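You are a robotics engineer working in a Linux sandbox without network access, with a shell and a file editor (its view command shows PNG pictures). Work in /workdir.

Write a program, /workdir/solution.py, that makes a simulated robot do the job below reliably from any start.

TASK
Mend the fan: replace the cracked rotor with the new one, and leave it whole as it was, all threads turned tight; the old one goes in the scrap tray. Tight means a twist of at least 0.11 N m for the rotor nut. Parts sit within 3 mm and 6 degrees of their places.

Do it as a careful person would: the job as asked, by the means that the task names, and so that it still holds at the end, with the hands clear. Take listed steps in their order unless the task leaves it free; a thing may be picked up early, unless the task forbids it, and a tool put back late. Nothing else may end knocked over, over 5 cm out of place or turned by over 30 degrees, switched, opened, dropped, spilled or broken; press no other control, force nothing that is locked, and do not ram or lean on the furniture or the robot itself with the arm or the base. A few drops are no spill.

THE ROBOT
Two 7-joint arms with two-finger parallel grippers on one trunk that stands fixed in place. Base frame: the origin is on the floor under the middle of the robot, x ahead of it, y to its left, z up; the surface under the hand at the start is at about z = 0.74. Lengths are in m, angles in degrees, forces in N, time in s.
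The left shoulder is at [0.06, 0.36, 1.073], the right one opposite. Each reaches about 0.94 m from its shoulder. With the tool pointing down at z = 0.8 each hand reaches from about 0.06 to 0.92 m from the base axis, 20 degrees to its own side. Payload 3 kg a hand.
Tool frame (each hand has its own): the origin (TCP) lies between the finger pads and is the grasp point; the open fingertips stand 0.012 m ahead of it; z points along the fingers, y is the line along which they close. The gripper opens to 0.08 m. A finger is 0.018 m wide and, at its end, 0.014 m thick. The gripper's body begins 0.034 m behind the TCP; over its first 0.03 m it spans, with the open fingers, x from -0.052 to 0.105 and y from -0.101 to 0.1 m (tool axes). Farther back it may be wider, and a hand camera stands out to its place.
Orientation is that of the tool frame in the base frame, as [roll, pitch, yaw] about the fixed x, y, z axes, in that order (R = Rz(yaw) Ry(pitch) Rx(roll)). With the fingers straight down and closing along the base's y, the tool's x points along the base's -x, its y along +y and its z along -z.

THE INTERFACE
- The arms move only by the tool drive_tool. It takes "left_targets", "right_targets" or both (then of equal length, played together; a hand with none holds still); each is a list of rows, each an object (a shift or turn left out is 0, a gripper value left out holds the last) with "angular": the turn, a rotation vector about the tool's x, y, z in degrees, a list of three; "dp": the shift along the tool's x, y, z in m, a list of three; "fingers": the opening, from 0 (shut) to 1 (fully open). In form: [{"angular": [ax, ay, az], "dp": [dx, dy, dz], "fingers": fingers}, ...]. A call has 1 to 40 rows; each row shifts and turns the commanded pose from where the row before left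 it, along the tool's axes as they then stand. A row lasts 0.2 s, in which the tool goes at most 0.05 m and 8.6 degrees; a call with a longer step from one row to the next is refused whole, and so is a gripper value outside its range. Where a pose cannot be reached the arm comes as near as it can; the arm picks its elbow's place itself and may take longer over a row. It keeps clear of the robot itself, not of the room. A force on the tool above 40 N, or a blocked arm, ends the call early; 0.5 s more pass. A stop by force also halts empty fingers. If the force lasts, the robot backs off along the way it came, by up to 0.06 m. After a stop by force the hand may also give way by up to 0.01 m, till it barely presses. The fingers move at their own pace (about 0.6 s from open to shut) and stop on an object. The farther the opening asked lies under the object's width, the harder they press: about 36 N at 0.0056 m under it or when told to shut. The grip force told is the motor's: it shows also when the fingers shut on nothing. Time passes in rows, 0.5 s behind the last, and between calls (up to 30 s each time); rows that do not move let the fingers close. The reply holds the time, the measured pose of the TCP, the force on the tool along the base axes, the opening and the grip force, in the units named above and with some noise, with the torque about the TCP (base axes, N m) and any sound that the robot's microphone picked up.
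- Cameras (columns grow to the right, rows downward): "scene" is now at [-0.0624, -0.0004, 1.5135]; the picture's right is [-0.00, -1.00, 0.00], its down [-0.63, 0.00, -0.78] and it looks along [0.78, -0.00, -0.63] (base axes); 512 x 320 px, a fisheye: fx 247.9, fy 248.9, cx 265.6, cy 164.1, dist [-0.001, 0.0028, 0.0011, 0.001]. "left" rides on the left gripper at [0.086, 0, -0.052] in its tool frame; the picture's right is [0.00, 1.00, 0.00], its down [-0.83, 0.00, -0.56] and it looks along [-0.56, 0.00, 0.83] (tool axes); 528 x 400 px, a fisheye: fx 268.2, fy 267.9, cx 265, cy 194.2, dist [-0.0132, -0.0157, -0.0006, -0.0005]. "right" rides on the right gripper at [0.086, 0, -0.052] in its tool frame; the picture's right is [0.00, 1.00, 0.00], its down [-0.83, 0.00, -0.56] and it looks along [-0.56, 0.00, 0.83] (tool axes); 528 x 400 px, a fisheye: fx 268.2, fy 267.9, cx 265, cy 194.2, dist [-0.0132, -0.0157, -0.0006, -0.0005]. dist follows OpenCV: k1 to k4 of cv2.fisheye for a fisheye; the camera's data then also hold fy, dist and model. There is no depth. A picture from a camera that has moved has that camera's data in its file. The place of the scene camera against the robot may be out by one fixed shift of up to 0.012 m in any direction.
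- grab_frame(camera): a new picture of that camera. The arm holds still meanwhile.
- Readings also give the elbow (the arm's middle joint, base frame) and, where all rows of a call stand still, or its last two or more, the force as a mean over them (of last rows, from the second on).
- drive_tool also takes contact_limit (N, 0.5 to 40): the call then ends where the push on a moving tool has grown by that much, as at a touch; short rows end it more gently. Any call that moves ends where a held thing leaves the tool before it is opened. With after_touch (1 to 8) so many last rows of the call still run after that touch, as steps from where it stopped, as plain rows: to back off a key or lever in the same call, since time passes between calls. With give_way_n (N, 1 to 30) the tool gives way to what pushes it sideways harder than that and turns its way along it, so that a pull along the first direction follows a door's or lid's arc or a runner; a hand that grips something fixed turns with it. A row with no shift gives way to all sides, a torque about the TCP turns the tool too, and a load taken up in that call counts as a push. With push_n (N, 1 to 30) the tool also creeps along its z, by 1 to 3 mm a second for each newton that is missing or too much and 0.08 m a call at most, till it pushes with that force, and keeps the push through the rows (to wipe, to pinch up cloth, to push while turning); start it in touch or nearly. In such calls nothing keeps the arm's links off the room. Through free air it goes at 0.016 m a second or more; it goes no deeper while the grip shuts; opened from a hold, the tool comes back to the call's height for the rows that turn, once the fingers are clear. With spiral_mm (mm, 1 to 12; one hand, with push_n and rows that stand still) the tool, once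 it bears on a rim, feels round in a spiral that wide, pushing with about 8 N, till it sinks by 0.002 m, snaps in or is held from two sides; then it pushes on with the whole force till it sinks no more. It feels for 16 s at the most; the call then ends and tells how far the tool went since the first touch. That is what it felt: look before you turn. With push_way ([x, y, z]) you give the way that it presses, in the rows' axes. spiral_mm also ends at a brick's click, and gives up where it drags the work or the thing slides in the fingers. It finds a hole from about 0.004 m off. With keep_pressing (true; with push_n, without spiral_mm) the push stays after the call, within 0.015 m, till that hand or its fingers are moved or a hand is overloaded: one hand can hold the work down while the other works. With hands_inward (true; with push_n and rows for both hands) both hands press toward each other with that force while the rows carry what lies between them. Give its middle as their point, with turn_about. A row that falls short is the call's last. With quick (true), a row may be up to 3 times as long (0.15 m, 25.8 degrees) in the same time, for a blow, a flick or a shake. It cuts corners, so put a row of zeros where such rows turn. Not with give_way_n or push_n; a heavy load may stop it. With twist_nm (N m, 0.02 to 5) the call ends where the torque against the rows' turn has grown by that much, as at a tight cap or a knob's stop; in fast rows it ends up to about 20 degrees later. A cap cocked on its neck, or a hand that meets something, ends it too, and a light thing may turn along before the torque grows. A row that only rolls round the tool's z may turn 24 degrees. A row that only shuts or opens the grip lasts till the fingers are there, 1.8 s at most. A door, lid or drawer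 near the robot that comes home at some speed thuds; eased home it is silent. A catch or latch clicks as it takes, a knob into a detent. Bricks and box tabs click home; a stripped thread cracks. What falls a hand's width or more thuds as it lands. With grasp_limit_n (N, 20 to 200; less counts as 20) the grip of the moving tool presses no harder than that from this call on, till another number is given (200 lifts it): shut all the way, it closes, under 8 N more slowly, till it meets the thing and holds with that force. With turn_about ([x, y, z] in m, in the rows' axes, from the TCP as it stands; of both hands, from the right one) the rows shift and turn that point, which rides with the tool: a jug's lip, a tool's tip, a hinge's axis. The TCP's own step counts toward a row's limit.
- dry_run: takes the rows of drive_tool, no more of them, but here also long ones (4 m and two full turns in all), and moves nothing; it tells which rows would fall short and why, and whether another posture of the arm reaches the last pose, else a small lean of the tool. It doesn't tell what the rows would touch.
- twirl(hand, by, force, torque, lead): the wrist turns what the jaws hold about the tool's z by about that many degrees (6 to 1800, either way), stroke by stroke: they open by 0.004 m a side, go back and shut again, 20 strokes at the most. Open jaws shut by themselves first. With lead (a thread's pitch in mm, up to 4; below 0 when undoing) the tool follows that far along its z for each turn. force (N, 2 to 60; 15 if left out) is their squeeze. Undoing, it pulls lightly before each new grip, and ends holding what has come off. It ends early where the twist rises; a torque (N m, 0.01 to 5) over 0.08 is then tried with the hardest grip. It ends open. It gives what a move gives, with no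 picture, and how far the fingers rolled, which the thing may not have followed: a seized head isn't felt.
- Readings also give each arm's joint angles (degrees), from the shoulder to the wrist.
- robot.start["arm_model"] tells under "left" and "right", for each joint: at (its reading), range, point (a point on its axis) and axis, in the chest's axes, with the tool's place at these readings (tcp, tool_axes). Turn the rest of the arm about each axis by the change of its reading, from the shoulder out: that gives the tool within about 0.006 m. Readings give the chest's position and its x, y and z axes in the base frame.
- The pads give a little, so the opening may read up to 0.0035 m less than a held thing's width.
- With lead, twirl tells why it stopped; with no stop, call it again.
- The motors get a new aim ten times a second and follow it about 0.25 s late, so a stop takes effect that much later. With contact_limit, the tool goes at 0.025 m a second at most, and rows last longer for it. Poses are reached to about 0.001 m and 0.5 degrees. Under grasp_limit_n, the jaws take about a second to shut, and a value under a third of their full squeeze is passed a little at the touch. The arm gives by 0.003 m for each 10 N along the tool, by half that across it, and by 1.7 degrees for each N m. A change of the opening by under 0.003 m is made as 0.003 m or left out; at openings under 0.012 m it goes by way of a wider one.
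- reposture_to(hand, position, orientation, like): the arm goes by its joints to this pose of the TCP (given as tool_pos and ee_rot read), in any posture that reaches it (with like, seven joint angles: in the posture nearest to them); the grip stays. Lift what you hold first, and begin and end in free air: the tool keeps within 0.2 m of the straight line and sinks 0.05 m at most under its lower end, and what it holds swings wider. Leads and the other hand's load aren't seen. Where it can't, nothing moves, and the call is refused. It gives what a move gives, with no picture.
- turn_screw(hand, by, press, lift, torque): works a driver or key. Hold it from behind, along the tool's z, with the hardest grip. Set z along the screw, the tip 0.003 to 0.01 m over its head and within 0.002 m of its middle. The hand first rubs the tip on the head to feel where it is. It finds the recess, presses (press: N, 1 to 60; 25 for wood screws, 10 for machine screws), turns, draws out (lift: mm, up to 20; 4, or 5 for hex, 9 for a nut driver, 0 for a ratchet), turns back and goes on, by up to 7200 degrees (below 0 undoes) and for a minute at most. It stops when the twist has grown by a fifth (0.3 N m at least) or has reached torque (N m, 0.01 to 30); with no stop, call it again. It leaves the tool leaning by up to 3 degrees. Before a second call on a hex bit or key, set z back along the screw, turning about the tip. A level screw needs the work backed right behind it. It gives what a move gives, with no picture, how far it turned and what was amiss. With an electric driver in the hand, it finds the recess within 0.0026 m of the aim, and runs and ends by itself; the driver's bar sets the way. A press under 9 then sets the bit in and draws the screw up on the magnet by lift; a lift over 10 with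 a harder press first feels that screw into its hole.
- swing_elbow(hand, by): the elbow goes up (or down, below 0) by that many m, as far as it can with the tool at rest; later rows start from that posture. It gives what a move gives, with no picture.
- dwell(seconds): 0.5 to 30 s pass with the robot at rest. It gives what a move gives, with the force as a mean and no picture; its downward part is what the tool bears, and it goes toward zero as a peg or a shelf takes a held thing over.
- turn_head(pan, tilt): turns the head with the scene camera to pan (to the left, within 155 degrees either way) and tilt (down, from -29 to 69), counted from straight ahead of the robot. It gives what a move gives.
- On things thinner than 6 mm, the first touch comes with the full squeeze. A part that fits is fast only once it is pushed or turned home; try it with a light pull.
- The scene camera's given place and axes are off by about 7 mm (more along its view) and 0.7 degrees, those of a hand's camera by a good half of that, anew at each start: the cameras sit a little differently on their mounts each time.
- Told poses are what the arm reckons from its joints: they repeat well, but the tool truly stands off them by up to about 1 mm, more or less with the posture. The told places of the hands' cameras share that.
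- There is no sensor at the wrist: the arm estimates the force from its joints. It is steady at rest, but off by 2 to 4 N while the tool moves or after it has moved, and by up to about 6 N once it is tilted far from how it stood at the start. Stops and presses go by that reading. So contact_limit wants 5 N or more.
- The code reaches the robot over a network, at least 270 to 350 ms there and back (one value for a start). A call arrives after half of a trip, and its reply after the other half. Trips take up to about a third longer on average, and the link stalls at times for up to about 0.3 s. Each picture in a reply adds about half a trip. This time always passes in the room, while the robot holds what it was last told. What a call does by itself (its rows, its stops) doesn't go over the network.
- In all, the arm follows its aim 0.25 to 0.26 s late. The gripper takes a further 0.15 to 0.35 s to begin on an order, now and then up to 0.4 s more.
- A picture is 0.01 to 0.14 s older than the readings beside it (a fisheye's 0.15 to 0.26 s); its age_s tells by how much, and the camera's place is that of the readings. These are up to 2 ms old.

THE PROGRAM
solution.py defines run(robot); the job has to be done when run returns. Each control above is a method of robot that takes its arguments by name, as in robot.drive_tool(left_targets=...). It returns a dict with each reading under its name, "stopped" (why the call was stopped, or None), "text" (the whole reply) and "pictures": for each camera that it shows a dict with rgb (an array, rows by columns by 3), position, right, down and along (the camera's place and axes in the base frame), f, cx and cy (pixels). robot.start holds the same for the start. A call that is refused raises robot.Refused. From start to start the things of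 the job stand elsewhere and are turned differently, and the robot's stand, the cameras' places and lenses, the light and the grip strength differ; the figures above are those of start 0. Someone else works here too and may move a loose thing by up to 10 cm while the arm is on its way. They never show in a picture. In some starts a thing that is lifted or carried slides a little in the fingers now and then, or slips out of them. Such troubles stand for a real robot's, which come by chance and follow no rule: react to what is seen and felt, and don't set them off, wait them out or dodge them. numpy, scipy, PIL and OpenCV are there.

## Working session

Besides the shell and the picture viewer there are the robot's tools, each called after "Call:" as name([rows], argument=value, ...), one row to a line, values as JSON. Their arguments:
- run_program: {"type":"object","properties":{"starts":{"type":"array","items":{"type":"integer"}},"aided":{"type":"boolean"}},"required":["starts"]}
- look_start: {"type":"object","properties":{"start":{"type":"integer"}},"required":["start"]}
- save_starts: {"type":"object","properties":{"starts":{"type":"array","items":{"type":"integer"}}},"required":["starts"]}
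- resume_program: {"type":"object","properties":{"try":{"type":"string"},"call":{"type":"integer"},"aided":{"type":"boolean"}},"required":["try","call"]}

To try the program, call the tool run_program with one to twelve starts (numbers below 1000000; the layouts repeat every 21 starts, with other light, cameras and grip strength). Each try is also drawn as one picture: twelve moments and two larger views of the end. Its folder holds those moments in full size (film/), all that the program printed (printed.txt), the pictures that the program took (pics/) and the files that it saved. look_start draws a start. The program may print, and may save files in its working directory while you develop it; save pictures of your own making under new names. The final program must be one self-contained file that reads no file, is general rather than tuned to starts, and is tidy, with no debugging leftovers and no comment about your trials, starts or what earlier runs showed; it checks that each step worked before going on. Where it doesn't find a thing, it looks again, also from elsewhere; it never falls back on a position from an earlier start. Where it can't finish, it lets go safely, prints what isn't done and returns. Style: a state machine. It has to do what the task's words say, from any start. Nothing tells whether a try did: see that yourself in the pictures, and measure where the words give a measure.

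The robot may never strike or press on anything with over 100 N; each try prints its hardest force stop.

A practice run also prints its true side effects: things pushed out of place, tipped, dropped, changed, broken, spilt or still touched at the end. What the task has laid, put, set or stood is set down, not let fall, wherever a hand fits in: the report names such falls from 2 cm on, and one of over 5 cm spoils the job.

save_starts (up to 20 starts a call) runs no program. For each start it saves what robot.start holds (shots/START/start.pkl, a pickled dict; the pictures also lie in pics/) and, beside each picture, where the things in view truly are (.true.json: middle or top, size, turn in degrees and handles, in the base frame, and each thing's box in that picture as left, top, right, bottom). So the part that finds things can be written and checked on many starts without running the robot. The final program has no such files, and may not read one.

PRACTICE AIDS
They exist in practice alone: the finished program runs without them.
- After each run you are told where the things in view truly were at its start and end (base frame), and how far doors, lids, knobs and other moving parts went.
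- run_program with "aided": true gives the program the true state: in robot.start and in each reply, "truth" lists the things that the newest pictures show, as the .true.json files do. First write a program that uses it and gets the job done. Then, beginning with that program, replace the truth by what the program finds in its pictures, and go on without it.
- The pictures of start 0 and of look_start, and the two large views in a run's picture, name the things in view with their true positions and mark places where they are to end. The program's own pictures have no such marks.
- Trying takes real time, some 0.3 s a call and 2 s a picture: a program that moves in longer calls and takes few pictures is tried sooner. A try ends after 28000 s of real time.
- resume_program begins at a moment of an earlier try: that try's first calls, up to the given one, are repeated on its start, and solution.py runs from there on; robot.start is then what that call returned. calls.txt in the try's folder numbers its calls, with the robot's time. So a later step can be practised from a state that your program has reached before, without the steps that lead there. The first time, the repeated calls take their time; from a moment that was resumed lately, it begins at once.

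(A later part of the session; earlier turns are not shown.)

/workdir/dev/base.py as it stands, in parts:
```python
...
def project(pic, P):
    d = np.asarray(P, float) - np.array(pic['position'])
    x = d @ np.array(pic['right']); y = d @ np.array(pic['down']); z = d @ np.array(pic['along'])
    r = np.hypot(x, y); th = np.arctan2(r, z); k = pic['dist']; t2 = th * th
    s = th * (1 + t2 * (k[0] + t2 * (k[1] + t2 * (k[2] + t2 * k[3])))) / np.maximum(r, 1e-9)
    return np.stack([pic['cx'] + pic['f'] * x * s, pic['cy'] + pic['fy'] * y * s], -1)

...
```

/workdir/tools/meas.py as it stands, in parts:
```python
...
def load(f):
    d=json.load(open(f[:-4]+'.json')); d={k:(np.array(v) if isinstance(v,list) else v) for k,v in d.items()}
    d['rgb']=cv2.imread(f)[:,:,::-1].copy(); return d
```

View /workdir/view/a.png

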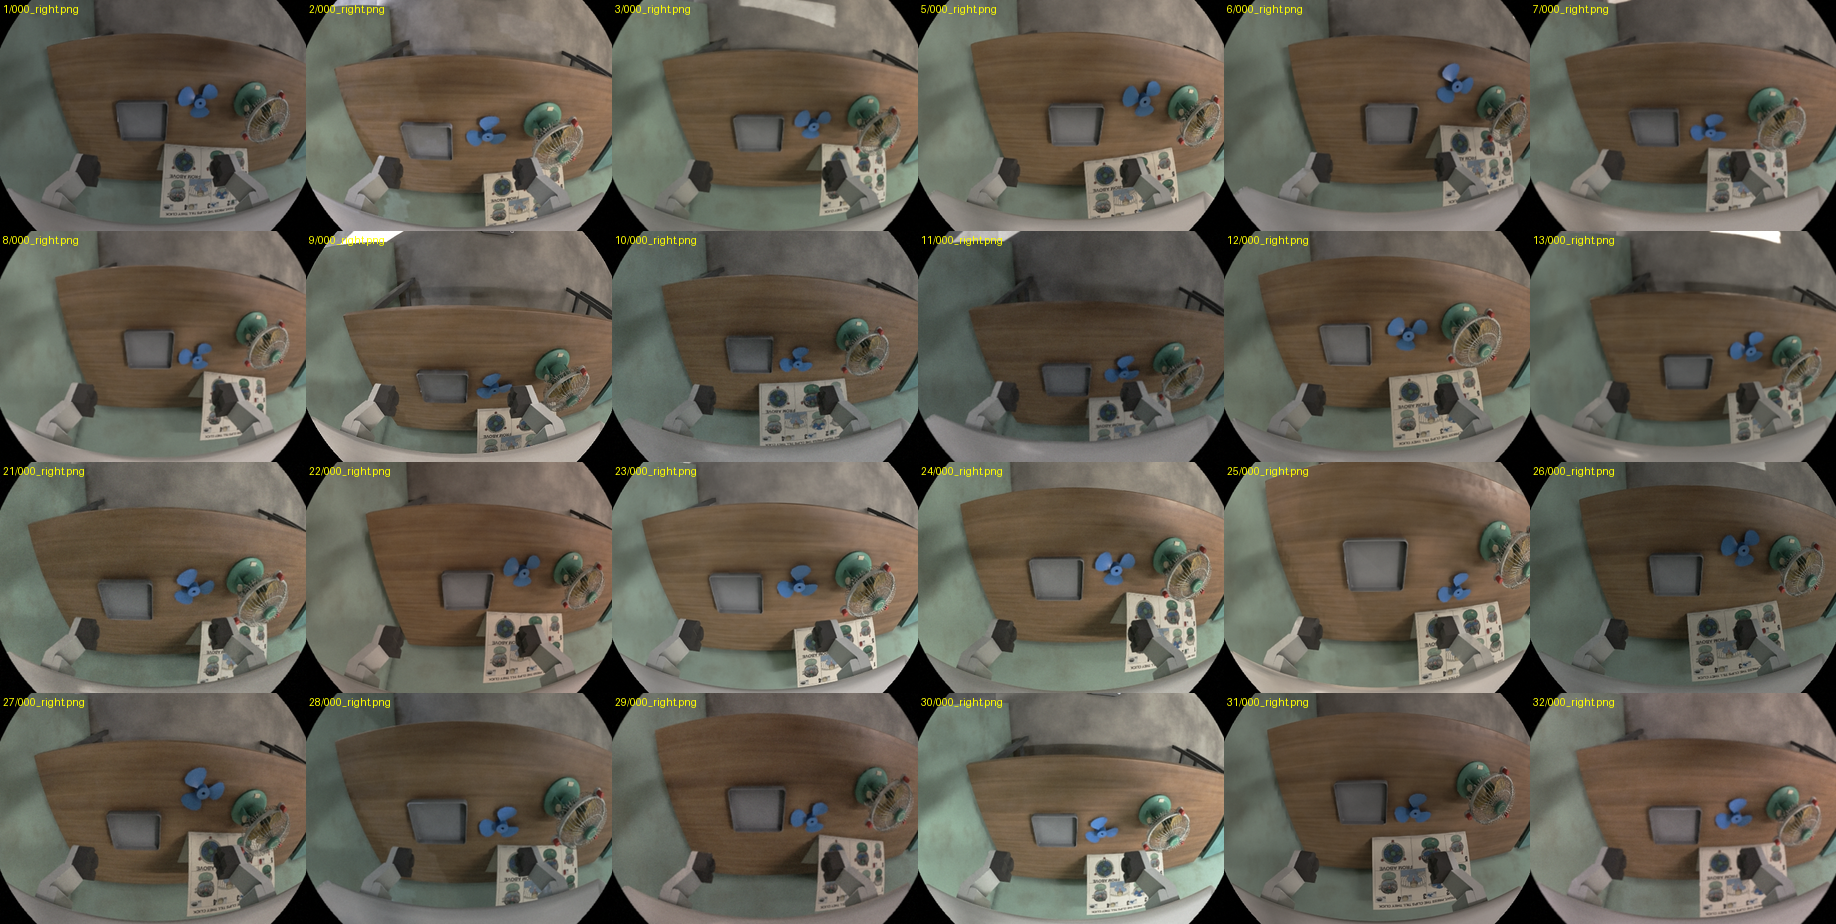

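```bash
cd /workdir && cat > src/a_geometry.py <<'E'
"""Mend the fan: take off clips, guard and nut, swap the rotor, and put it all back."""
import math

import cv2
import numpy as np
from scipy.spatial.distance import cdist
from scipy.spatial.transform import Rotation

# ---------------------------------------------------------------- geometry

UP = np.array([0.0, 0.0, 1.0])
TABLE = 0.74


def unit(v):
    return v / np.maximum(np.linalg.norm(v, axis=-1, keepdims=True), 1e-9)


def polar(radius, degrees, z=0.0):
    return np.array([radius * math.cos(math.radians(degrees)), radius * math.sin(math.radians(degrees)), z])


def bearing(v):
    return math.degrees(math.atan2(v[1], v[0]))


def wrap(degrees, period=360.0):
    return (degrees + period / 2) % period - period / 2


def rotation(vector):
    """The matrix of a rotation vector given in degrees."""
    return cv2.Rodrigues(np.radians(np.asarray(vector, float)))[0]


def spin(degrees):
    return rotation(UP * degrees)


def apart(a, b):
    """The level distance between two points."""
    return math.hypot(a[0] - b[0], a[1] - b[1])


class Pose:
    """A position p and a rotation matrix R."""

    def __init__(self, p=(0.0, 0.0, 0.0), R=np.eye(3)):
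        self.p, self.R = np.array(p, float), R

    def __matmul__(self, other):
        return Pose(self(other.p), self.R @ other.R)

    def __call__(self, points):
        return np.asarray(points) @ self.R.T + self.p

    def __add__(self, shift):
        return Pose(self.p + shift, self.R)

    def inverse(self):
        return Pose(-self.p @ self.R, self.R.T)

    def at(self, z):
        return Pose([self.p[0], self.p[1], z], self.R)

    def nudged(self, step):
        """Shifted by step[:3] and turned about its own origin by step[3:]."""
        return Pose(self.p + step[:3], rotation(step[3:]) @ self.R)

    @property
    def yaw(self):
        return bearing([self.R[0, 0] + self.R[1, 1], self.R[1, 0] - self.R[0, 1]])

    @property
    def tilt(self):
        return math.degrees(math.acos(np.clip(self.R[2, 2], -1, 1)))


def upright(point, z, yaw=0.0):
    return Pose([point[0], point[1], z], spin(yaw))


E
cat > src/c_vision.py <<'E'
# ---------------------------------------------------------------- vision

def ramp(value, low, high):
    return np.clip((value - low) / (high - low), 0, 1)


# How well a pixel fits a colour, from the logarithms of its red and its blue over its green.
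TINTS = {
    'red': lambda r, b: ramp(r, 0.33, 0.6),
    'green': lambda r, b: ramp(-r, 0.08, 0.25) * ramp(-b, -0.15, -0.03),
    'blue': lambda r, b: ramp(b, 0.06, 0.22),
    'ochre': lambda r, b: ramp(-b - r, 0.08, 0.24) * ramp(r, 0.0, 0.08),
    'cream': lambda r, b: ramp(-r, -0.15, -0.07) * ramp(r, -0.16, -0.08),
    'grey': lambda r, b: ramp(b - r, -0.26, -0.1) * ramp(r, -0.22, -0.12),
    'wood': lambda r, b: ramp(r, 0.06, 0.12) * ramp(-r, -0.5, -0.4) * ramp(b + r, -0.2, -0.12) * ramp(-b, 0.02, 0.08),
}
EDGE_COLOURS = np.array([[0.2, 0.35, 0.1], [1.0, -1.0, 0.0], [0.4, 0.4, -0.8]], np.float32)


def sample(image, uv):
    uv = np.asarray(uv, np.float32)
    return cv2.remap(image, uv[..., 0], uv[..., 1], cv2.INTER_LINEAR)


class View:
    """A hand camera's picture, with the place it was taken from."""

    def __init__(self, picture, tool, opening, mount):
        self.picture, self.tool = picture, tool
        axes = np.column_stack([picture[key] for key in ('right', 'down', 'along')])
        self.told = Pose(picture['position'], Rotation.from_matrix(axes).as_matrix())
        self.camera = self.told @ mount
        rgb = np.asarray(picture['rgb'], np.float32)
        height, width = rgb.shape[:2]
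        housing = rgb[-16:, np.r_[width // 5:width * 3 // 10, width * 7 // 10:width * 4 // 5]]
        white = np.median(housing.reshape(-1, 3), axis=0) + 1
        rgb = rgb * (white[1] / white)
        self.colours = rgb @ EDGE_COLOURS.T
        logs = np.log(cv2.GaussianBlur(rgb, (0, 0), 0.8) + 4)
        self.chroma = logs[..., 0] - logs[..., 1], logs[..., 2] - logs[..., 1]
        self.tints = {}
        self.clear = self.unhidden(height, width, opening)

    def unhidden(self, height, width, opening):
        """1 where neither the lens barrel nor the gripper hides the scene."""
        mask = np.zeros((height, width), np.float32)
        cv2.circle(mask, (round(self.picture['cx']), round(self.picture['cy'])), round(self.picture['f']), 1, -1)
        edge = self.project(self.tool([(0.034, y, -0.031) for y in np.linspace(-0.1, 0.1, 15)]))
        cv2.fillPoly(mask, [np.vstack([edge, [(width, height), (0, height)]]).astype(np.int32)], 0)
        for side in (-1, 1):
            for section in zip(FINGER[:-1], FINGER[1:]):
                corners = [(x, side * (opening / 2 + y), z)
                           for z, inner, outer in section for y in (inner, outer) for x in (-0.0105, 0.0105)]
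                cv2.fillConvexPoly(mask, cv2.convexHull(self.project(self.tool(corners)).astype(np.int32)), 0)
        return mask

    def tint(self, name):
        if name not in self.tints:
            self.tints[name] = TINTS[name](*self.chroma).astype(np.float32)
        return self.tints[name]

    def project(self, points, camera=None):
        camera, lens = camera or self.camera, self.picture
        local = (points - camera.p) @ camera.R
        across = np.maximum(np.hypot(local[..., 0], local[..., 1]), 1e-9)
        angle = np.arctan2(across, local[..., 2])
        bent = angle * np.polyval([*lens['dist'][::-1], 1], np.minimum(angle, 1.3) ** 2)
        return local[..., :2] * (bent / across)[..., None] * [lens['f'], lens['fy']] + [lens['cx'], lens['cy']]

    def outline(self, shape, pose, spacing=3.0):
        """Points along a shape's visible silhouette: in its frame, in the picture, their normals and tints."""
        loops = []
        for tint, points in shape:
            rays = unit(pose(points) - self.camera.p)
            middle = unit(rays.mean(axis=0))
            right = unit(np.cross(middle, self.camera.R[:, 1] + 1e-4))
            flat = np.column_stack([rays @ right, rays @ np.cross(middle, right)]) / (rays @ middle)[:, None]
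            order = cv2.convexHull(flat.astype(np.float32), returnPoints=False)[:, 0]
            loop = points[np.append(order, order[0])]
            length = np.append(0, np.linalg.norm(np.diff(self.project(pose(loop)), axis=0), axis=1).cumsum())
            stops = np.linspace(0, length[-1], int(np.clip(length[-1] / spacing, 12, 300)), endpoint=False)
            loop = np.column_stack([np.interp(stops, length, column) for column in loop.T])
            loops.append((tint, loop, self.project(pose(loop))))
        found = []
        for tint, loop, uv in loops:
            if tint is None:
                continue
            free = self.clear.copy()
            for other, _, cover in loops:
                if cover is not uv and (other == tint or tint == 'grey'):
                    cv2.fillPoly(free, [cover.round().astype(np.int32)], 0)
            along = unit(np.roll(uv, -1, axis=0) - np.roll(uv, 1, axis=0))
            normal = np.column_stack([along[:, 1], -along[:, 0]])
            seen = sample(free, [uv, uv + 2 * normal]).min(axis=0) > 0.99
            if seen.any():
                found.append((tint, loop[seen], uv[seen], normal[seen]))
        return found

    def edges(self, shape, pose, reach):
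        """For points of the silhouette, the edge found within reach pixels and how sure it is."""
        steps = np.arange(-reach - 1.5, reach + 1.6, 0.5)
        found = [np.zeros((0, 8))]
        for tint, points, uv, normal in self.outline(shape, pose):
            line = uv[:, None] + steps[:, None] * normal[:, None]
            beside = normal[:, None, ::-1] * [1, -1]
            inside = sum(sample(self.tint(tint), line + k * beside) for k in (-1, 0, 1)) / 3
            if reach > 3:
                slope = inside[:, :-4] - inside[:, 4:]
                sure = ramp(slope.max(axis=1), 0.15, 0.45)
            else:
                colour = sum(sample(self.colours, line + k * beside) for k in (-1, 0, 1)) / 3
                contrast = colour[:, :4].mean(axis=1) - colour[:, -4:].mean(axis=1)
                level = np.einsum('nkc,nc->nk', colour, unit(contrast))
                slope = level[:, :-4] + level[:, 1:-3] - level[:, 3:-1] - level[:, 4:]
                sure = ramp(slope.max(axis=1), 5, 20) * ramp(inside[:, :5].max(axis=1), 0.1, 0.5)
            offsets = steps[2:-2]
            peak = 1 + (slope * (1 - 0.4 * (offsets / offsets[-1]) ** 2))[:, 1:-1].argmax(axis=1)
            before, top, after = (slope[np.arange(len(uv)), peak + k] for k in (-1, 0, 1))
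            shift = offsets[peak] + np.clip(0.25 * (after - before) / np.maximum(2 * top - before - after, 1e-6), -0.5, 0.5)
            found.append(np.column_stack([points, uv + shift[:, None] * normal, normal, sure]))
        return np.split(np.vstack(found), [3, 5, 7], axis=1)


# How far a fit may shift (m) and turn (degrees) a thing, or a camera on its mount.
STANDING = np.array([0.01, 0.01, 0, 0, 0, 10])
FREE = np.array([0.004, 0.004, 0.004, 4, 4, 4])
MOUNT = np.array([0.004, 0.004, 0.004, 0.4, 0.4, 0.4])


def fit(views, shape, pose, slack, mount=None, reaches=(9, 6, 4, 2.5, 1.5, 1.5)):
    """Lay a shape's silhouette on the edges in the views, and correct the camera's mount too if one is given.

    Gives the pose, the share of the silhouette that lies on edges, and the mount.
    """
    scale = np.concatenate([slack, MOUNT * (mount is not None)])
    loose = np.flatnonzero(scale)
    state = np.zeros(12)

    def misses(state, edges):
        step = state * scale
        moved, seat = pose.nudged(step[:6]), mount and mount.nudged(step[6:])
        return np.concatenate([((view.project(moved(points), seat and view.told @ seat) - uv) * normal).sum(axis=1)
                               for view, (points, uv, normal, _) in zip(views, edges)])

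    for reach in reaches:
        edges = [view.edges(shape, pose.nudged((state * scale)[:6]), reach) for view in views]
        sure = np.concatenate([edge[3][:, 0] for edge in edges])
        if len(sure) < 12:
            return pose, 0.0, mount
        for _ in range(3):
            miss = misses(state, edges)
            slopes = np.column_stack([(misses(state + 0.01 * np.eye(12)[k], edges) - miss) / 0.01 for k in loose])
            weight = sure / (1 + (miss / (0.4 * reach)) ** 2) ** 2 / reach ** 2
            normal = slopes.T @ (slopes * weight[:, None]) + np.eye(len(loose))
            state[loose] -= np.linalg.solve(normal, slopes.T @ (miss * weight) + state[loose])
        for view in views if mount else ():
            view.camera = view.told @ mount.nudged((state * scale)[6:])
    step = state * scale
    return pose.nudged(step[:6]), np.mean((sure > 0.3) & (np.abs(misses(state, edges)) < 0.9)), mount and mount.nudged(step[6:])


E
cat > src/b_shapes.py <<'E'
# ---------------------------------------------------------------- the parts

def lathe(profile, centre=(0, 0, 0), sides=36):
    """Points of a round body with the given (radius, height) profile."""
    return np.array([polar(r, a, z) for r, z in profile for a in np.linspace(0, 360, sides, endpoint=False)]) + centre


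STUDS = (180, 60, -60)
STUD_CIRCLE = 0.099
FINGER = [(0.0135, -0.002, 0.016), (-0.012, -0.002, 0.018), (-0.034, 0.008, 0.036)]

def shapes(k):
    S = {}
    S['clip'] = [('red', lathe([(k['cr'], k['c0']), (k['cr'], 0.016), (k['cr2'], k['c1'])]))]
    S['nut'] = [('cream', lathe([(k['nr'], 0), (k['nr'], k['n1']), (0.012, k['n2']), (0.006, k['n3'])]))]
    S['frame'] = [('grey', lathe([(k['fr'], k['f0']), (k['fr'], k['f1'])], sides=120))] + [('grey', lathe([(k['lr'], k['l0']), (k['lr'], k['f1'])], polar(k['sc'], a))) for a in STUDS]
    S['guard'] = [('grey', lathe([(k['gr'], 0), (k['gr'], 0.004)], sides=120))] + [('grey', lathe([(k['lr'], 0), (k['lr'], 0.004)], polar(k['sc'], a))) for a in STUDS] + [
        ('green', lathe([(k['kr'], k['k0']), (k['kr'], k['k1']), (k['kr2'], 0.047)])), (None, lathe([(0.08, 0.006), (0.081, 0.024), (0.068, 0.032)]))]
    S['closed'] = [(t, np.vstack([a, b + UP * 0.137])) for (t, a), (_, b) in zip(S['frame'], S['guard'])] + [(t, a + UP * 0.137) for t, a in S['guard'][4:]]
    S['whole'] = S['closed'] + [('red', S['clip'][0][1] + polar(k['sc'], a, 0.141)) for a in STUDS]
    return S
K = dict(cr=0.008, c0=0, cr2=0.0062, c1=0.018, nr=0.015, n1=0.015, n2=0.0195, n3=0.0218, fr=0.087, f0=0.133, f1=0.137, lr=0.012, l0=0.133, sc=0.099, gr=0.087, kr=0.021, k0=0.035, k1=0.044, kr2=0.018)
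E
cat > tools/vt.py <<'E'
import json,glob,sys,time
exec(''.join(open('/workdir/src/%s.py'%n).read() for n in ('a_geometry','b_shapes','c_vision')))
np.set_printoptions(suppress=True,precision=4,linewidth=200)
CAM=Pose([0.086,0,-0.052],np.column_stack([[0,1,0],[-math.cos(math.radians(34.2)),0,-math.sin(math.radians(34.2))],[-math.sin(math.radians(34.2)),0,math.cos(math.radians(34.2))]]))
def V(f,mount=Pose(),opening=0.08):
    d=json.load(open(f[:-4]+'.json')); d['rgb']=cv2.imread(f)[:,:,::-1].copy()
    told=Pose(d['position'],Rotation.from_matrix(np.column_stack([d[k] for k in ('right','down','along')])).as_matrix())
    v=View(d,told@CAM.inverse(),opening,mount); v.f=f; return v
def draw(v,shape,pose,S=2,crop=None):
    im=cv2.resize(v.picture['rgb'][:,:,::-1]*(0.6+0.4*v.clear[...,None]),None,fx=S,fy=S,interpolation=cv2.INTER_CUBIC).clip(0,255).astype(np.uint8)
    P,uv,n,sure=v.edges(shape,pose,1.5); q=v.project(pose(P)); m=np.abs(((q-uv)*n).sum(1))
    for a,s,e in zip(q,sure[:,0],m):
        cv2.circle(im,tuple(int(x) for x in ((a+0.5)*S-0.5)*16),14,(0,255,0) if s>0.3 and e<0.9 else (255,0,255) if s>0.3 else (255,0,0),-1,cv2.LINE_AA,4)
    if crop and len(q):
        c=((q.min(0)+q.max(0))/2*S); h=int((q.max(0)-q.min(0)).max()*S*0.6)+8
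        im=cv2.resize(cv2.getRectSubPix(im,(2*h,2*h),tuple(c)),(crop,crop))
    elif crop: im=cv2.resize(im,(crop,crop))
    cv2.putText(im,'/'.join(v.f.split('/')[-3::2]),(2,12),0,0.4,(0,255,255))
    return im
def sheet(ims,cols,name='a'):
    ims=list(ims)+[np.zeros_like(ims[0])]*(-len(ims)%cols)
    cv2.imwrite('/workdir/view/%s.png'%name,np.vstack([np.hstack(ims[i:i+cols]) for i in range(0,len(ims),cols)]))
def sh(p): return '%s yaw %.2f tilt %.2f'%(p.p,p.yaw,p.tilt)
def shm(m): return '%s %s'%((m.p*1000).round(2),Rotation.from_matrix(m.R).as_rotvec(degrees=True).round(2))
E
cat > tools/t1.py <<'E'
exec(open('/workdir/tools/vt.py').read())
S=shapes(K)
vs=[V('runs/009_start0/pics/%03d_left.png'%i) for i in (4,6,9,11,14,16)]
t=time.time()
p,q,m=fit(vs,S['whole'],upright((0.71,0.15),0.74),STANDING,Pose(),reaches=(14,9,6,4,2.5,1.5,1.5))
print(sh(p),q,shm(m),time.time()-t)
for v in vs:
    a,b,_=fit([v],S['whole'],p,STANDING); print(sh(a),b)
sheet([draw(v,S['whole'],p,3,600) for v in vs],3)
E
python3 tools/t1.py
```

```text
[0.7094 0.1508 0.74  ] yaw 0.13 tilt 0.00 0.6949261400128453 [-0.71  1.6   2.42] [-0.21  0.   -0.23] 0.24396800994873047
[0.7095 0.1507 0.74  ] yaw 0.03 tilt 0.00 0.7551020408163265
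[0.7094 0.1508 0.74  ] yaw 0.10 tilt 0.00 0.7535714285714286
[0.7093 0.1509 0.74  ] yaw 0.26 tilt 0.00 0.7102473498233216
[0.7095 0.1509 0.74  ] yaw 0.35 tilt 0.00 0.5706521739130435
[0.7094 0.1508 0.74  ] yaw -0.07 tilt 0.00 0.6947368421052632
[0.7095 0.1509 0.74  ] yaw 0.07 tilt 0.00 0.6845878136200717
```

View /workdir/view/a.png

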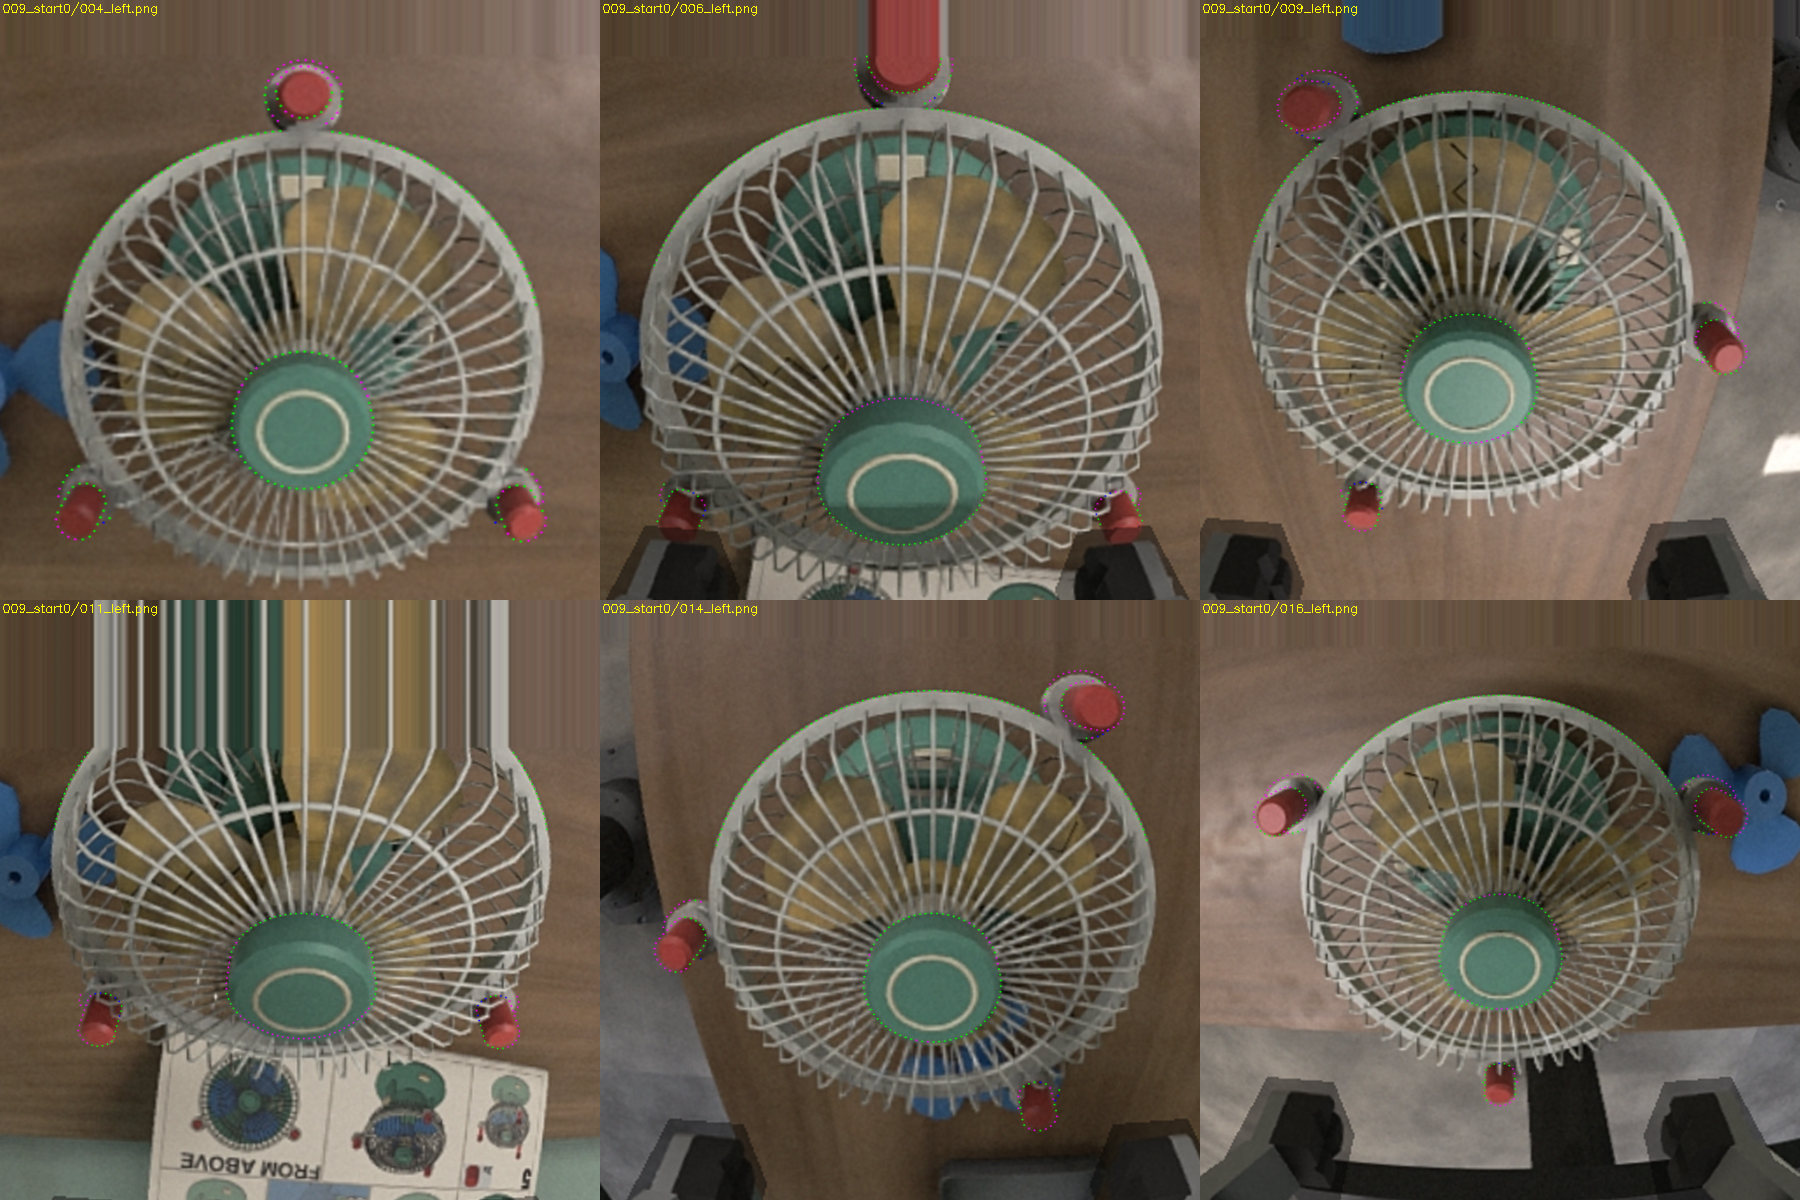

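```bash
cd /workdir && cat > tools/dims.py <<'E'
src=open('/workdir/tools/vt.py').read().replace("for n in ('a_geometry','b_shapes','c_vision')))","for n in ('a_geometry','b_shapes','c_vision')).replace('np.asarray(points) @','np.asarray(points)[...,:3] @').replace('np.zeros((0, 8))','np.zeros((0,shape[0][1].shape[1]+5))').replace('[3, 5, 7]','[-5,-3,-1]'))")
exec(src)
from scipy.optimize import least_squares
def bundle(shapes,K,names,groups,mounts,reaches=(4,2.5,2.5,1.5,1.5),sig=0.002,fixmount=False):
    """groups: [views,shapename,pose,slack,mountkey]"""
    K=dict(K); K0=dict(K)
    for reach in reaches:
        S=shapes(K); D=[shapes({**K,n:K[n]+1e-4}) for n in names]
        A={s:[(t,np.hstack([P]+[(d[s][i][1]-P)/1e-4 for d in D])) for i,(t,P) in enumerate(S[s])] for s in {g[1] for g in groups}}
        for g in groups:
            for v in g[0]: v.camera=v.told@mounts[g[4]]
        E=[[v.edges(A[g[1]],g[2],reach) for v in g[0]] for g in groups]
        mk=list(mounts); n=len(names); ms=MOUNT*(not fixmount)
        def un(x):
            return x[:n]*sig,{k:mounts[k].nudged(x[n+6*i:n+6*i+6]*ms) for i,k in enumerate(mk)},[g[2].nudged(x[n+6*len(mk)+6*i:][:6]*g[3]) for i,g in enumerate(groups)]
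        def res(x):
            dk,M,PS=un(x); out=[]
            for g,ee,p in zip(groups,E,PS):
                for v,(P,uv,nn,s) in zip(g[0],ee):
                    Q=P[:,:3]+np.einsum('nkc,k->nc',P[:,3:].reshape(len(P),n,3),dk)
                    out.append(((v.project(p(Q),v.told@M[g[4]])-uv)*nn).sum(1)*s[:,0])
            return np.concatenate(out+[x[:n]+np.array([K[a]-K0[a] for a in names])/sig,x[n:]*0.3])
        r=least_squares(res,np.zeros(n+6*len(mk)+6*len(groups)),loss='cauchy',f_scale=0.3*reach,diff_step=None,max_nfev=12)
        dk,M,PS=un(r.x); mounts.update(M)
        for a,d in zip(names,dk): K[a]+=d
        for g,p in zip(groups,PS): g[2]=p
    print('median miss',np.median(np.abs(r.fun)))
    print({a:round(float(K[a]),5) for a in names})
    for k in mounts: print(k,shm(mounts[k]))
    for g in groups:
        for v in g[0]: v.camera=v.told@mounts[g[4]]
        print(g[1],sh(g[2]))
    return K
E
cat > tools/t2.py <<'E'
exec(open('/workdir/tools/dims.py').read())
m=Pose().nudged(np.array([-0.0007,0.0016,0.0024,-0.2,0,-0.23]))
def L(run,ids,o=0.08): return [V('runs/%03d_start0/pics/%03d_left.png'%(run,i),m,o) for i in ids]
def shp(k):
    S=shapes(k); S['open']=S['frame']+[('cream',S['nut'][0][1]+UP*0.14)]; return S
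G=[[L(9,(4,6,9,11,14,16))+L(9,(20,),0.026),'whole',upright((0.7094,0.1508),0.74),STANDING,0],
 [L(10,(154,156,158,161,163)),'open',upright((0.739,0.089),0.74,-3),STANDING,0],
 [L(11,(223,226,228,230)),'frame',upright((0.739,0.089),0.74,-3),STANDING,0],
 [L(10,(124,127,129,131)),'closed',upright((0.739,0.089),0.74,-3),STANDING,0],
 [L(10,(150,156)),'guard',upright((0.741,0.431),0.74,-3),STANDING,0],
 [L(9,(50,),0.032),'clip',upright((0.589,0.329),0.74),STANDING,0],
 [L(9,(85,),0.032),'clip',upright((0.59,0.40),0.74),STANDING,0],
 [L(11,(197,),0.06),'nut',upright((0.59,0.25),0.74),STANDING,0]]
K2=bundle(shp,K,list(K),G,{0:m},reaches=(6,4,2.5,2.5,1.5,1.5))
S=shp(K2)
sheet([draw(v,S[g[1]],g[2],4,450) for g in G for v in (g[0][0],g[0][-1])[:1+(len(g[0])>2)]],4)
E
time python3 tools/t2.py
```

```text
median miss 0.18807263498485874
{'cr': 0.00781, 'c0': -0.00021, 'cr2': 0.0063, 'c1': 0.01753, 'nr': 0.01522, 'n1': 0.01563, 'n2': 0.0192, 'n3': 0.02224, 'fr': 0.08805, 'f0': 0.13138, 'f1': 0.13728, 'lr': 0.01182, 'l0': 0.13286, 'sc': 0.09857, 'gr': 0.0881, 'kr': 0.0209, 'k0': 0.03322, 'k1': 0.04488, 'kr2': 0.01899}
0 [-0.82  1.37  0.45] [-0.28  0.02 -0.19]
whole [0.7094 0.1508 0.74  ] yaw 0.10 tilt 0.00
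open [0.738 0.089 0.74 ] yaw -3.20 tilt 0.00
frame [0.738 0.089 0.74 ] yaw -3.11 tilt 0.00
closed [0.7382 0.0891 0.74  ] yaw -3.12 tilt 0.00
guard [0.7397 0.4309 0.74  ] yaw -3.25 tilt 0.00
clip [0.5884 0.3297 0.74  ] yaw -1.19 tilt 0.00
clip [0.5887 0.4006 0.74  ] yaw -2.49 tilt 0.00
nut [0.5888 0.2502 0.74  ] yaw 50.23 tilt 0.00
real	0m11.721s
user	0m18.388s
sys	0m0.367s
```

View /workdir/view/a.png

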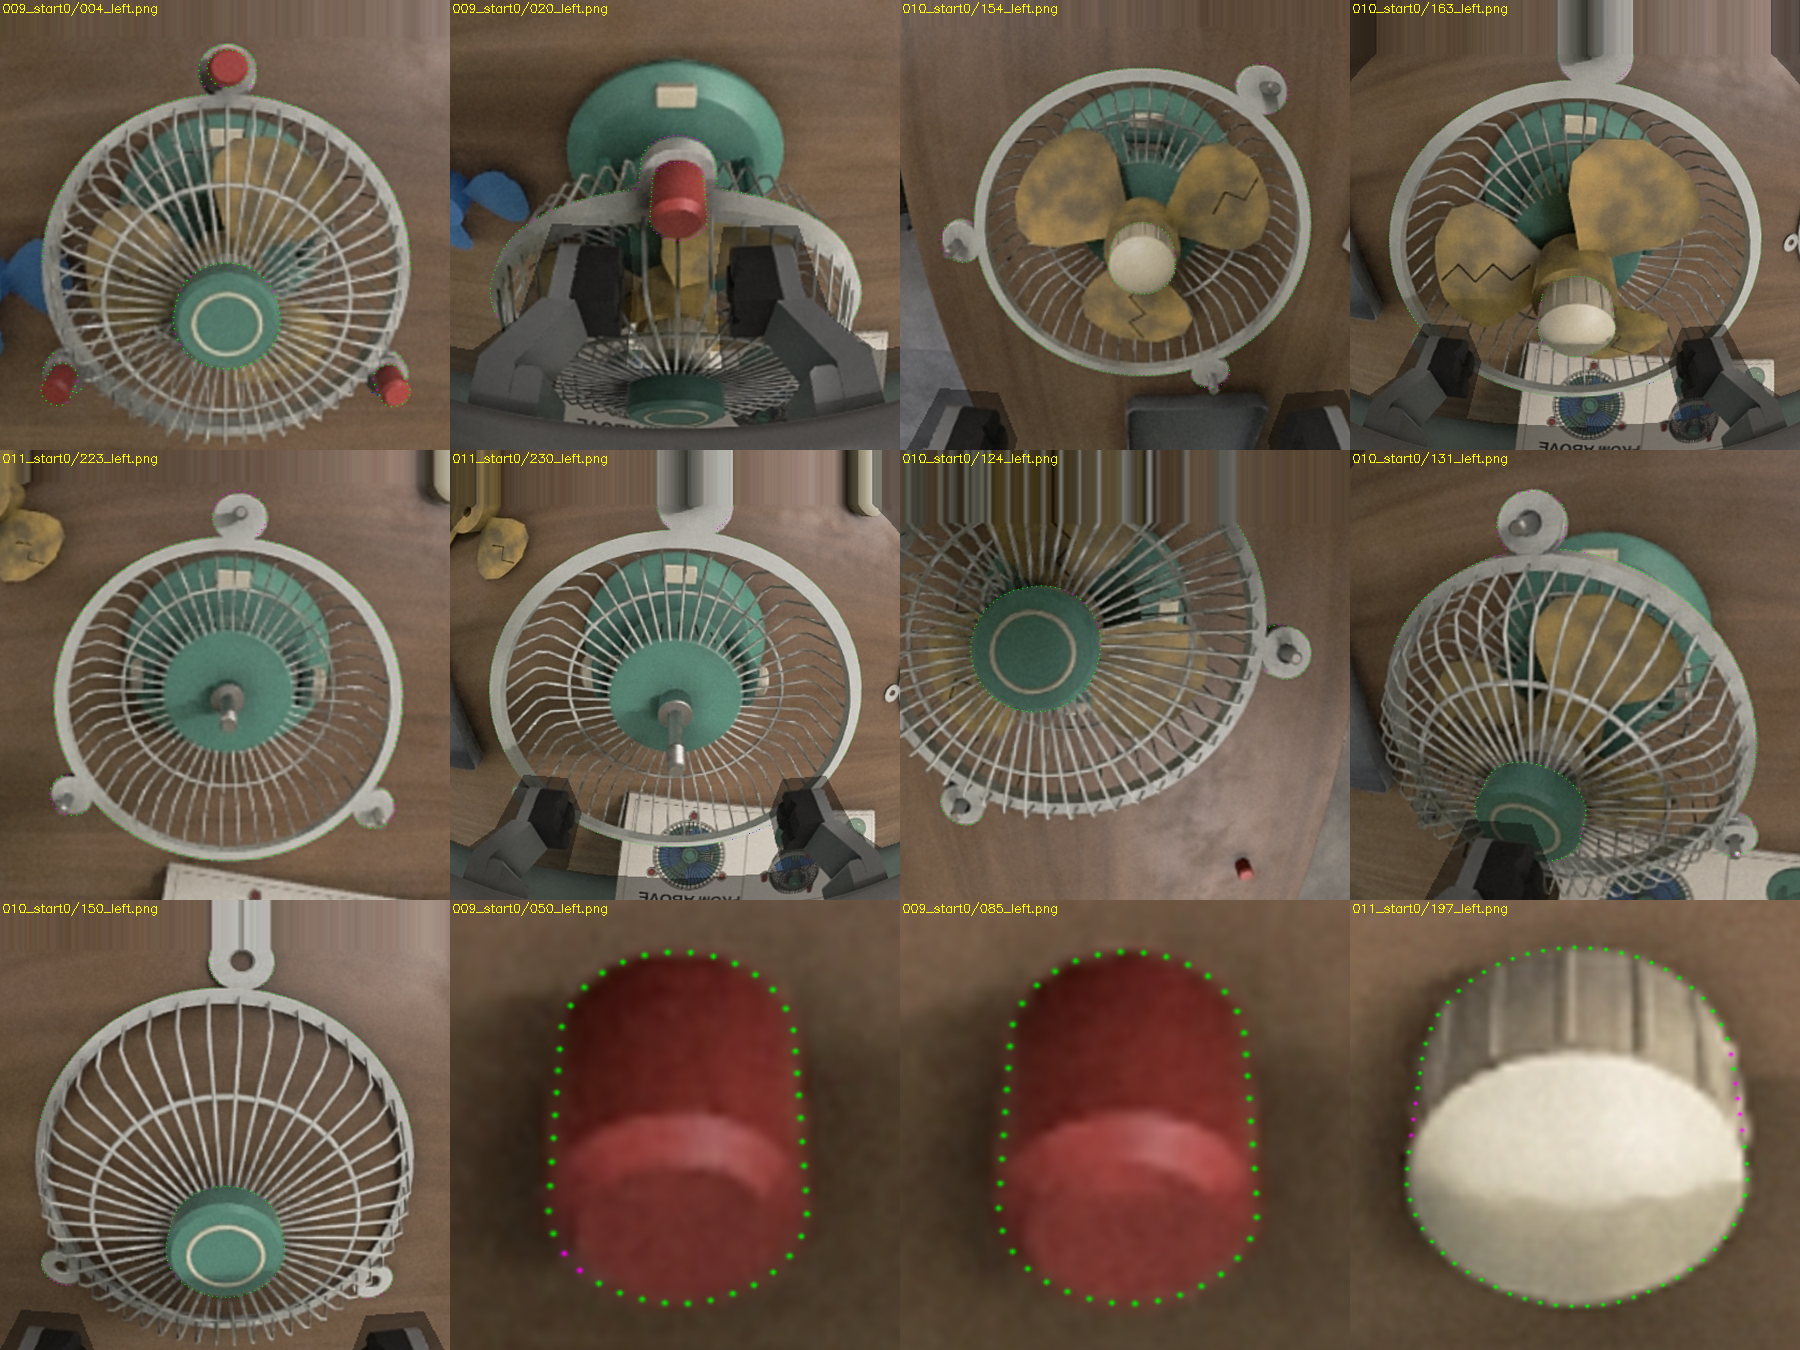

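```bash
cd /workdir && cat > tools/t3.py <<'E'
exec(open('/workdir/tools/vt.py').read())
m=Pose().nudged(np.array([-0.00082,0.00137,0.00045,-0.28,0.02,-0.19]))
ims=[]
for f,c,z in (('runs/010_start0/pics/154_left.png',(0.738,0.089),0.860),('runs/010_start0/pics/158_left.png',(0.738,0.089),0.860)):
    v=V(f,m); g=np.arange(-450,450)*0.0002
    P=np.stack([*np.meshgrid(g,-g),np.zeros((900,900))],-1)
    im=sample(v.picture['rgb'][:,:,::-1].copy(),v.project(upright(c,z,-93)(P)))
    for k in range(0,900,50): cv2.line(im,(k,0),(k,900),(255,255,255) if k==450 else (90,90,90),1); cv2.line(im,(0,k),(900,k),(255,255,255) if k==450 else (90,90,90),1)
    ims.append(im)
sheet(ims,2)
E
python3 tools/t3.py
```

```text
(no output)
```

View /workdir/view/a.png

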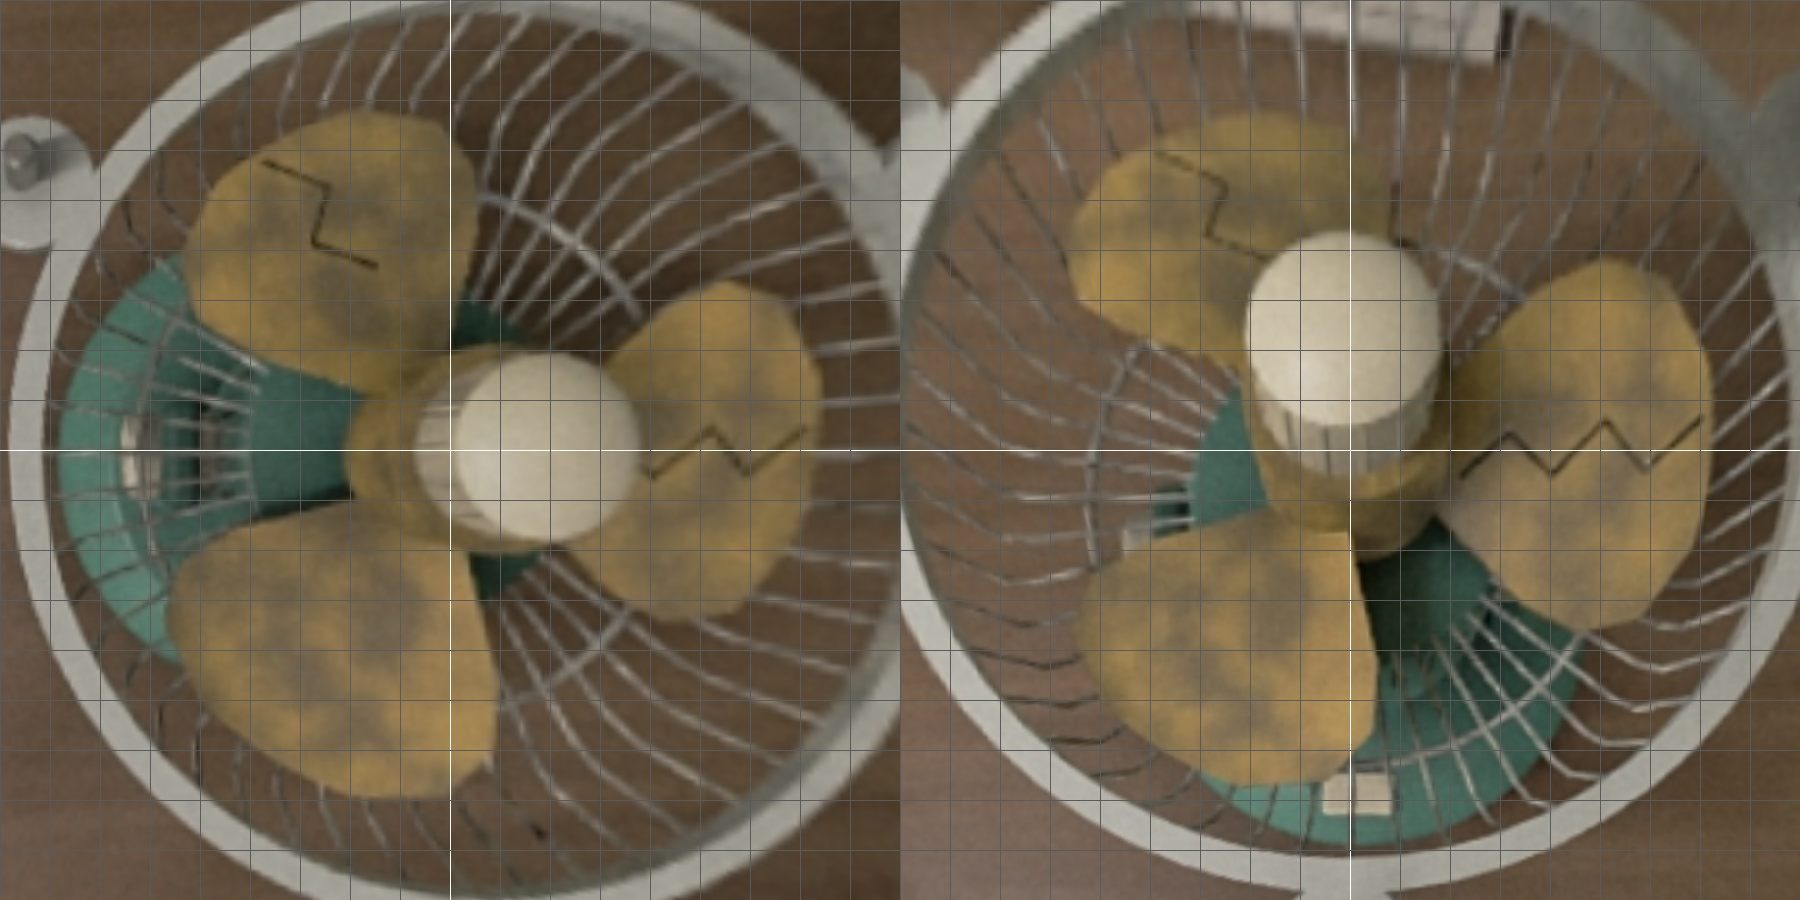

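```bash
cd /workdir && cat > tools/t4.py <<'E'
exec(open('/workdir/tools/dims.py').read())
m=Pose().nudged(np.array([-0.00082,0.00137,0.00045,-0.28,0.02,-0.19]))
def L(run,ids,o=0.08,c='left'): return [V('runs/%03d_start0/pics/%03d_%s.png'%(run,i,c),m,o) for i in ids]
B=[(0.014,-0.012,0.003),(0.028,-0.026,0.002),(0.043,-0.034,0.002),(0.056,-0.032,0.002),(0.067,-0.021,0.004),(0.073,-0.003,0.007),(0.072,0.016,0.011),(0.062,0.030,0.014),(0.052,0.034,0.014),(0.036,0.027,0.014),(0.015,0.010,0.013)]
K.update({'cr': 0.0079, 'c0': 0, 'cr2': 0.0063, 'c1': 0.0177, 'nr': 0.0152, 'n1': 0.0156, 'n2': 0.0192, 'n3': 0.022, 'fr': 0.088, 'f0': 0.131, 'f1': 0.137, 'lr': 0.0119, 'l0': 0.1325, 'sc': 0.0988, 'gr': 0.088, 'kr': 0.0209, 'k0': 0.0332, 'k1': 0.045, 'kr2': 0.019})
names=[]
for i,b in enumerate(B):
    for a,x in zip('xyz',b): K['%s%d'%(a,i)]=x; names.append('%s%d'%(a,i))
K.update(hr=0.019,tr=0.012,tw=0.085,tb=0.085); names+=['hr','tr','tw','tb']
def shp(k):
    S=shapes(k); b=np.array([[k['%s%d'%(a,i)] for a in 'xyz'] for i in range(len(B))])
    for n,t in (('old','ochre'),('new','blue')):
        S[n]=[(t,lathe([(k['hr'],0),(k['hr'],0.028)]))]+[(t,b@spin(a).T) for a in (0,120,240)]
    def sq(w,z):
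        c=np.array([polar((w-k['tr'])*2**.5,q+45)+polar(k['tr'],q+a,z) for q in (0,90,180,270) for a in (0,22,45,68,90)])
        return c
    S['tray']=[('grey',np.vstack([sq(k['tb'],0),sq(k['tw'],0.025)]))]
    return S
G=[[L(9,(4,6,9,11,14,16)),'whole',upright((0.7094,0.1508),0.74),STANDING,0],
 [L(11,(223,226,228,230)),'frame',upright((0.738,0.089),0.74,-3),STANDING,0],
 [L(10,(154,156,158,161,163))+L(11,(201,)),'old',upright((0.738,0.089),0.852,-93),STANDING,0],
 [L(11,(220,)),'old',upright((0.599,-0.079),0.74,-93),STANDING,0],
 [L(6,(0,2,5,7),c='right'),'new',upright((0.751,-0.037),0.74,89),STANDING,1],
 [L(6,(0,2),c='right'),'tray',upright((0.805,-0.25),0.74,0),STANDING,1],
 [L(9,(4,6)),'tray',upright((0.805,-0.25),0.74,0),STANDING,0]]
S=shp(K)
for g in G[2:]:
    for v in g[0]: v.camera=v.told@(m if g[4]==0 else Pose())
    g[2],q,_=fit(g[0],S[g[1]],g[2],STANDING,reaches=(16,12,9,6,4)); print(sh(g[2]),q)
K2=bundle(shp,K,names,G,{0:m,1:Pose()},reaches=(9,6,4,2.5,2.5,2.5,1.5,1.5,1.5),sig=0.003)
S=shp(K2); print((S['old'][1][1]*1000).round(1).tolist())
sheet([draw(v,S[g[1]],g[2],3,450) for g in G[2:] for v in g[0][-3:]],4)
E
time python3 tools/t4.py
```

```text
[0.7392 0.0884 0.852 ] yaw -93.62 tilt 0.00 0.3135935397039031
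[ 0.5997 -0.0792  0.74  ] yaw -91.49 tilt 0.00 0.28368794326241137
[ 0.7502 -0.036   0.74  ] yaw 90.50 tilt 0.00 0.289647577092511
[ 0.8061 -0.2525  0.74  ] yaw -0.48 tilt 0.00 0.5766129032258065
[ 0.8061 -0.2537  0.74  ] yaw -0.05 tilt 0.00 0.8081395348837209
median miss 0.19691120921839866
{'x0': 0.01102, 'y0': -0.00442, 'z0': 0.00415, 'x1': 0.03484, 'y1': -0.02844, 'z1': 0.00242, 'x2': 0.04631, 'y2': -0.03475, 'z2': 0.00305, 'x3': 0.0586, 'y3': -0.03214, 'z3': 0.00469, 'x4': 0.06885, 'y4': -0.01764, 'z4': 0.00727, 'x5': 0.07107, 'y5': -0.00203, 'z5': 0.00968, 'x6': 0.06969, 'y6': 0.01465, 'z6': 0.01198, 'x7': 0.05986, 'y7': 0.02981, 'z7': 0.01453, 'x8': 0.04777, 'y8': 0.03268, 'z8': 0.01598, 'x9': 0.03598, 'y9': 0.02698, 'z9': 0.0163, 'x10': 0.01755, 'y10': 0.00971, 'z10': 0.01512, 'hr': 0.01895, 'tr': 0.01173, 'tw': 0.08204, 'tb': 0.08374}
0 [-1.02  1.37  0.76] [-0.26  0.11 -0.25]
1 [-1.69 -1.55  0.9 ] [-0.21  0.15 -0.15]
whole [0.7094 0.1508 0.74  ] yaw 0.21 tilt 0.00
frame [0.7381 0.089  0.74  ] yaw -2.99 tilt 0.00
old [0.7379 0.0887 0.852 ] yaw -93.23 tilt 0.00
old [ 0.598  -0.0788  0.74  ] yaw -92.66 tilt 0.00
new [ 0.7516 -0.0379  0.74  ] yaw 90.51 tilt 0.00
tray [ 0.806 -0.252  0.74 ] yaw -0.04 tilt 0.00
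tray [ 0.8064 -0.2504  0.74  ] yaw 0.44 tilt 0.00
[[11.0, -4.4, 4.1], [34.8, -28.4, 2.4], [46.3, -34.7, 3.0], [58.6, -32.1, 4.7], [68.9, -17.6, 7.3], [71.1, -2.0, 9.7], [69.7, 14.7, 12.0], [59.9, 29.8, 14.5], [47.8, 32.7, 16.0], [36.0, 27.0, 16.3], [17.6, 9.7, 15.1]]
real	0m25.554s
user	0m38.151s
sys	0m0.319s
```

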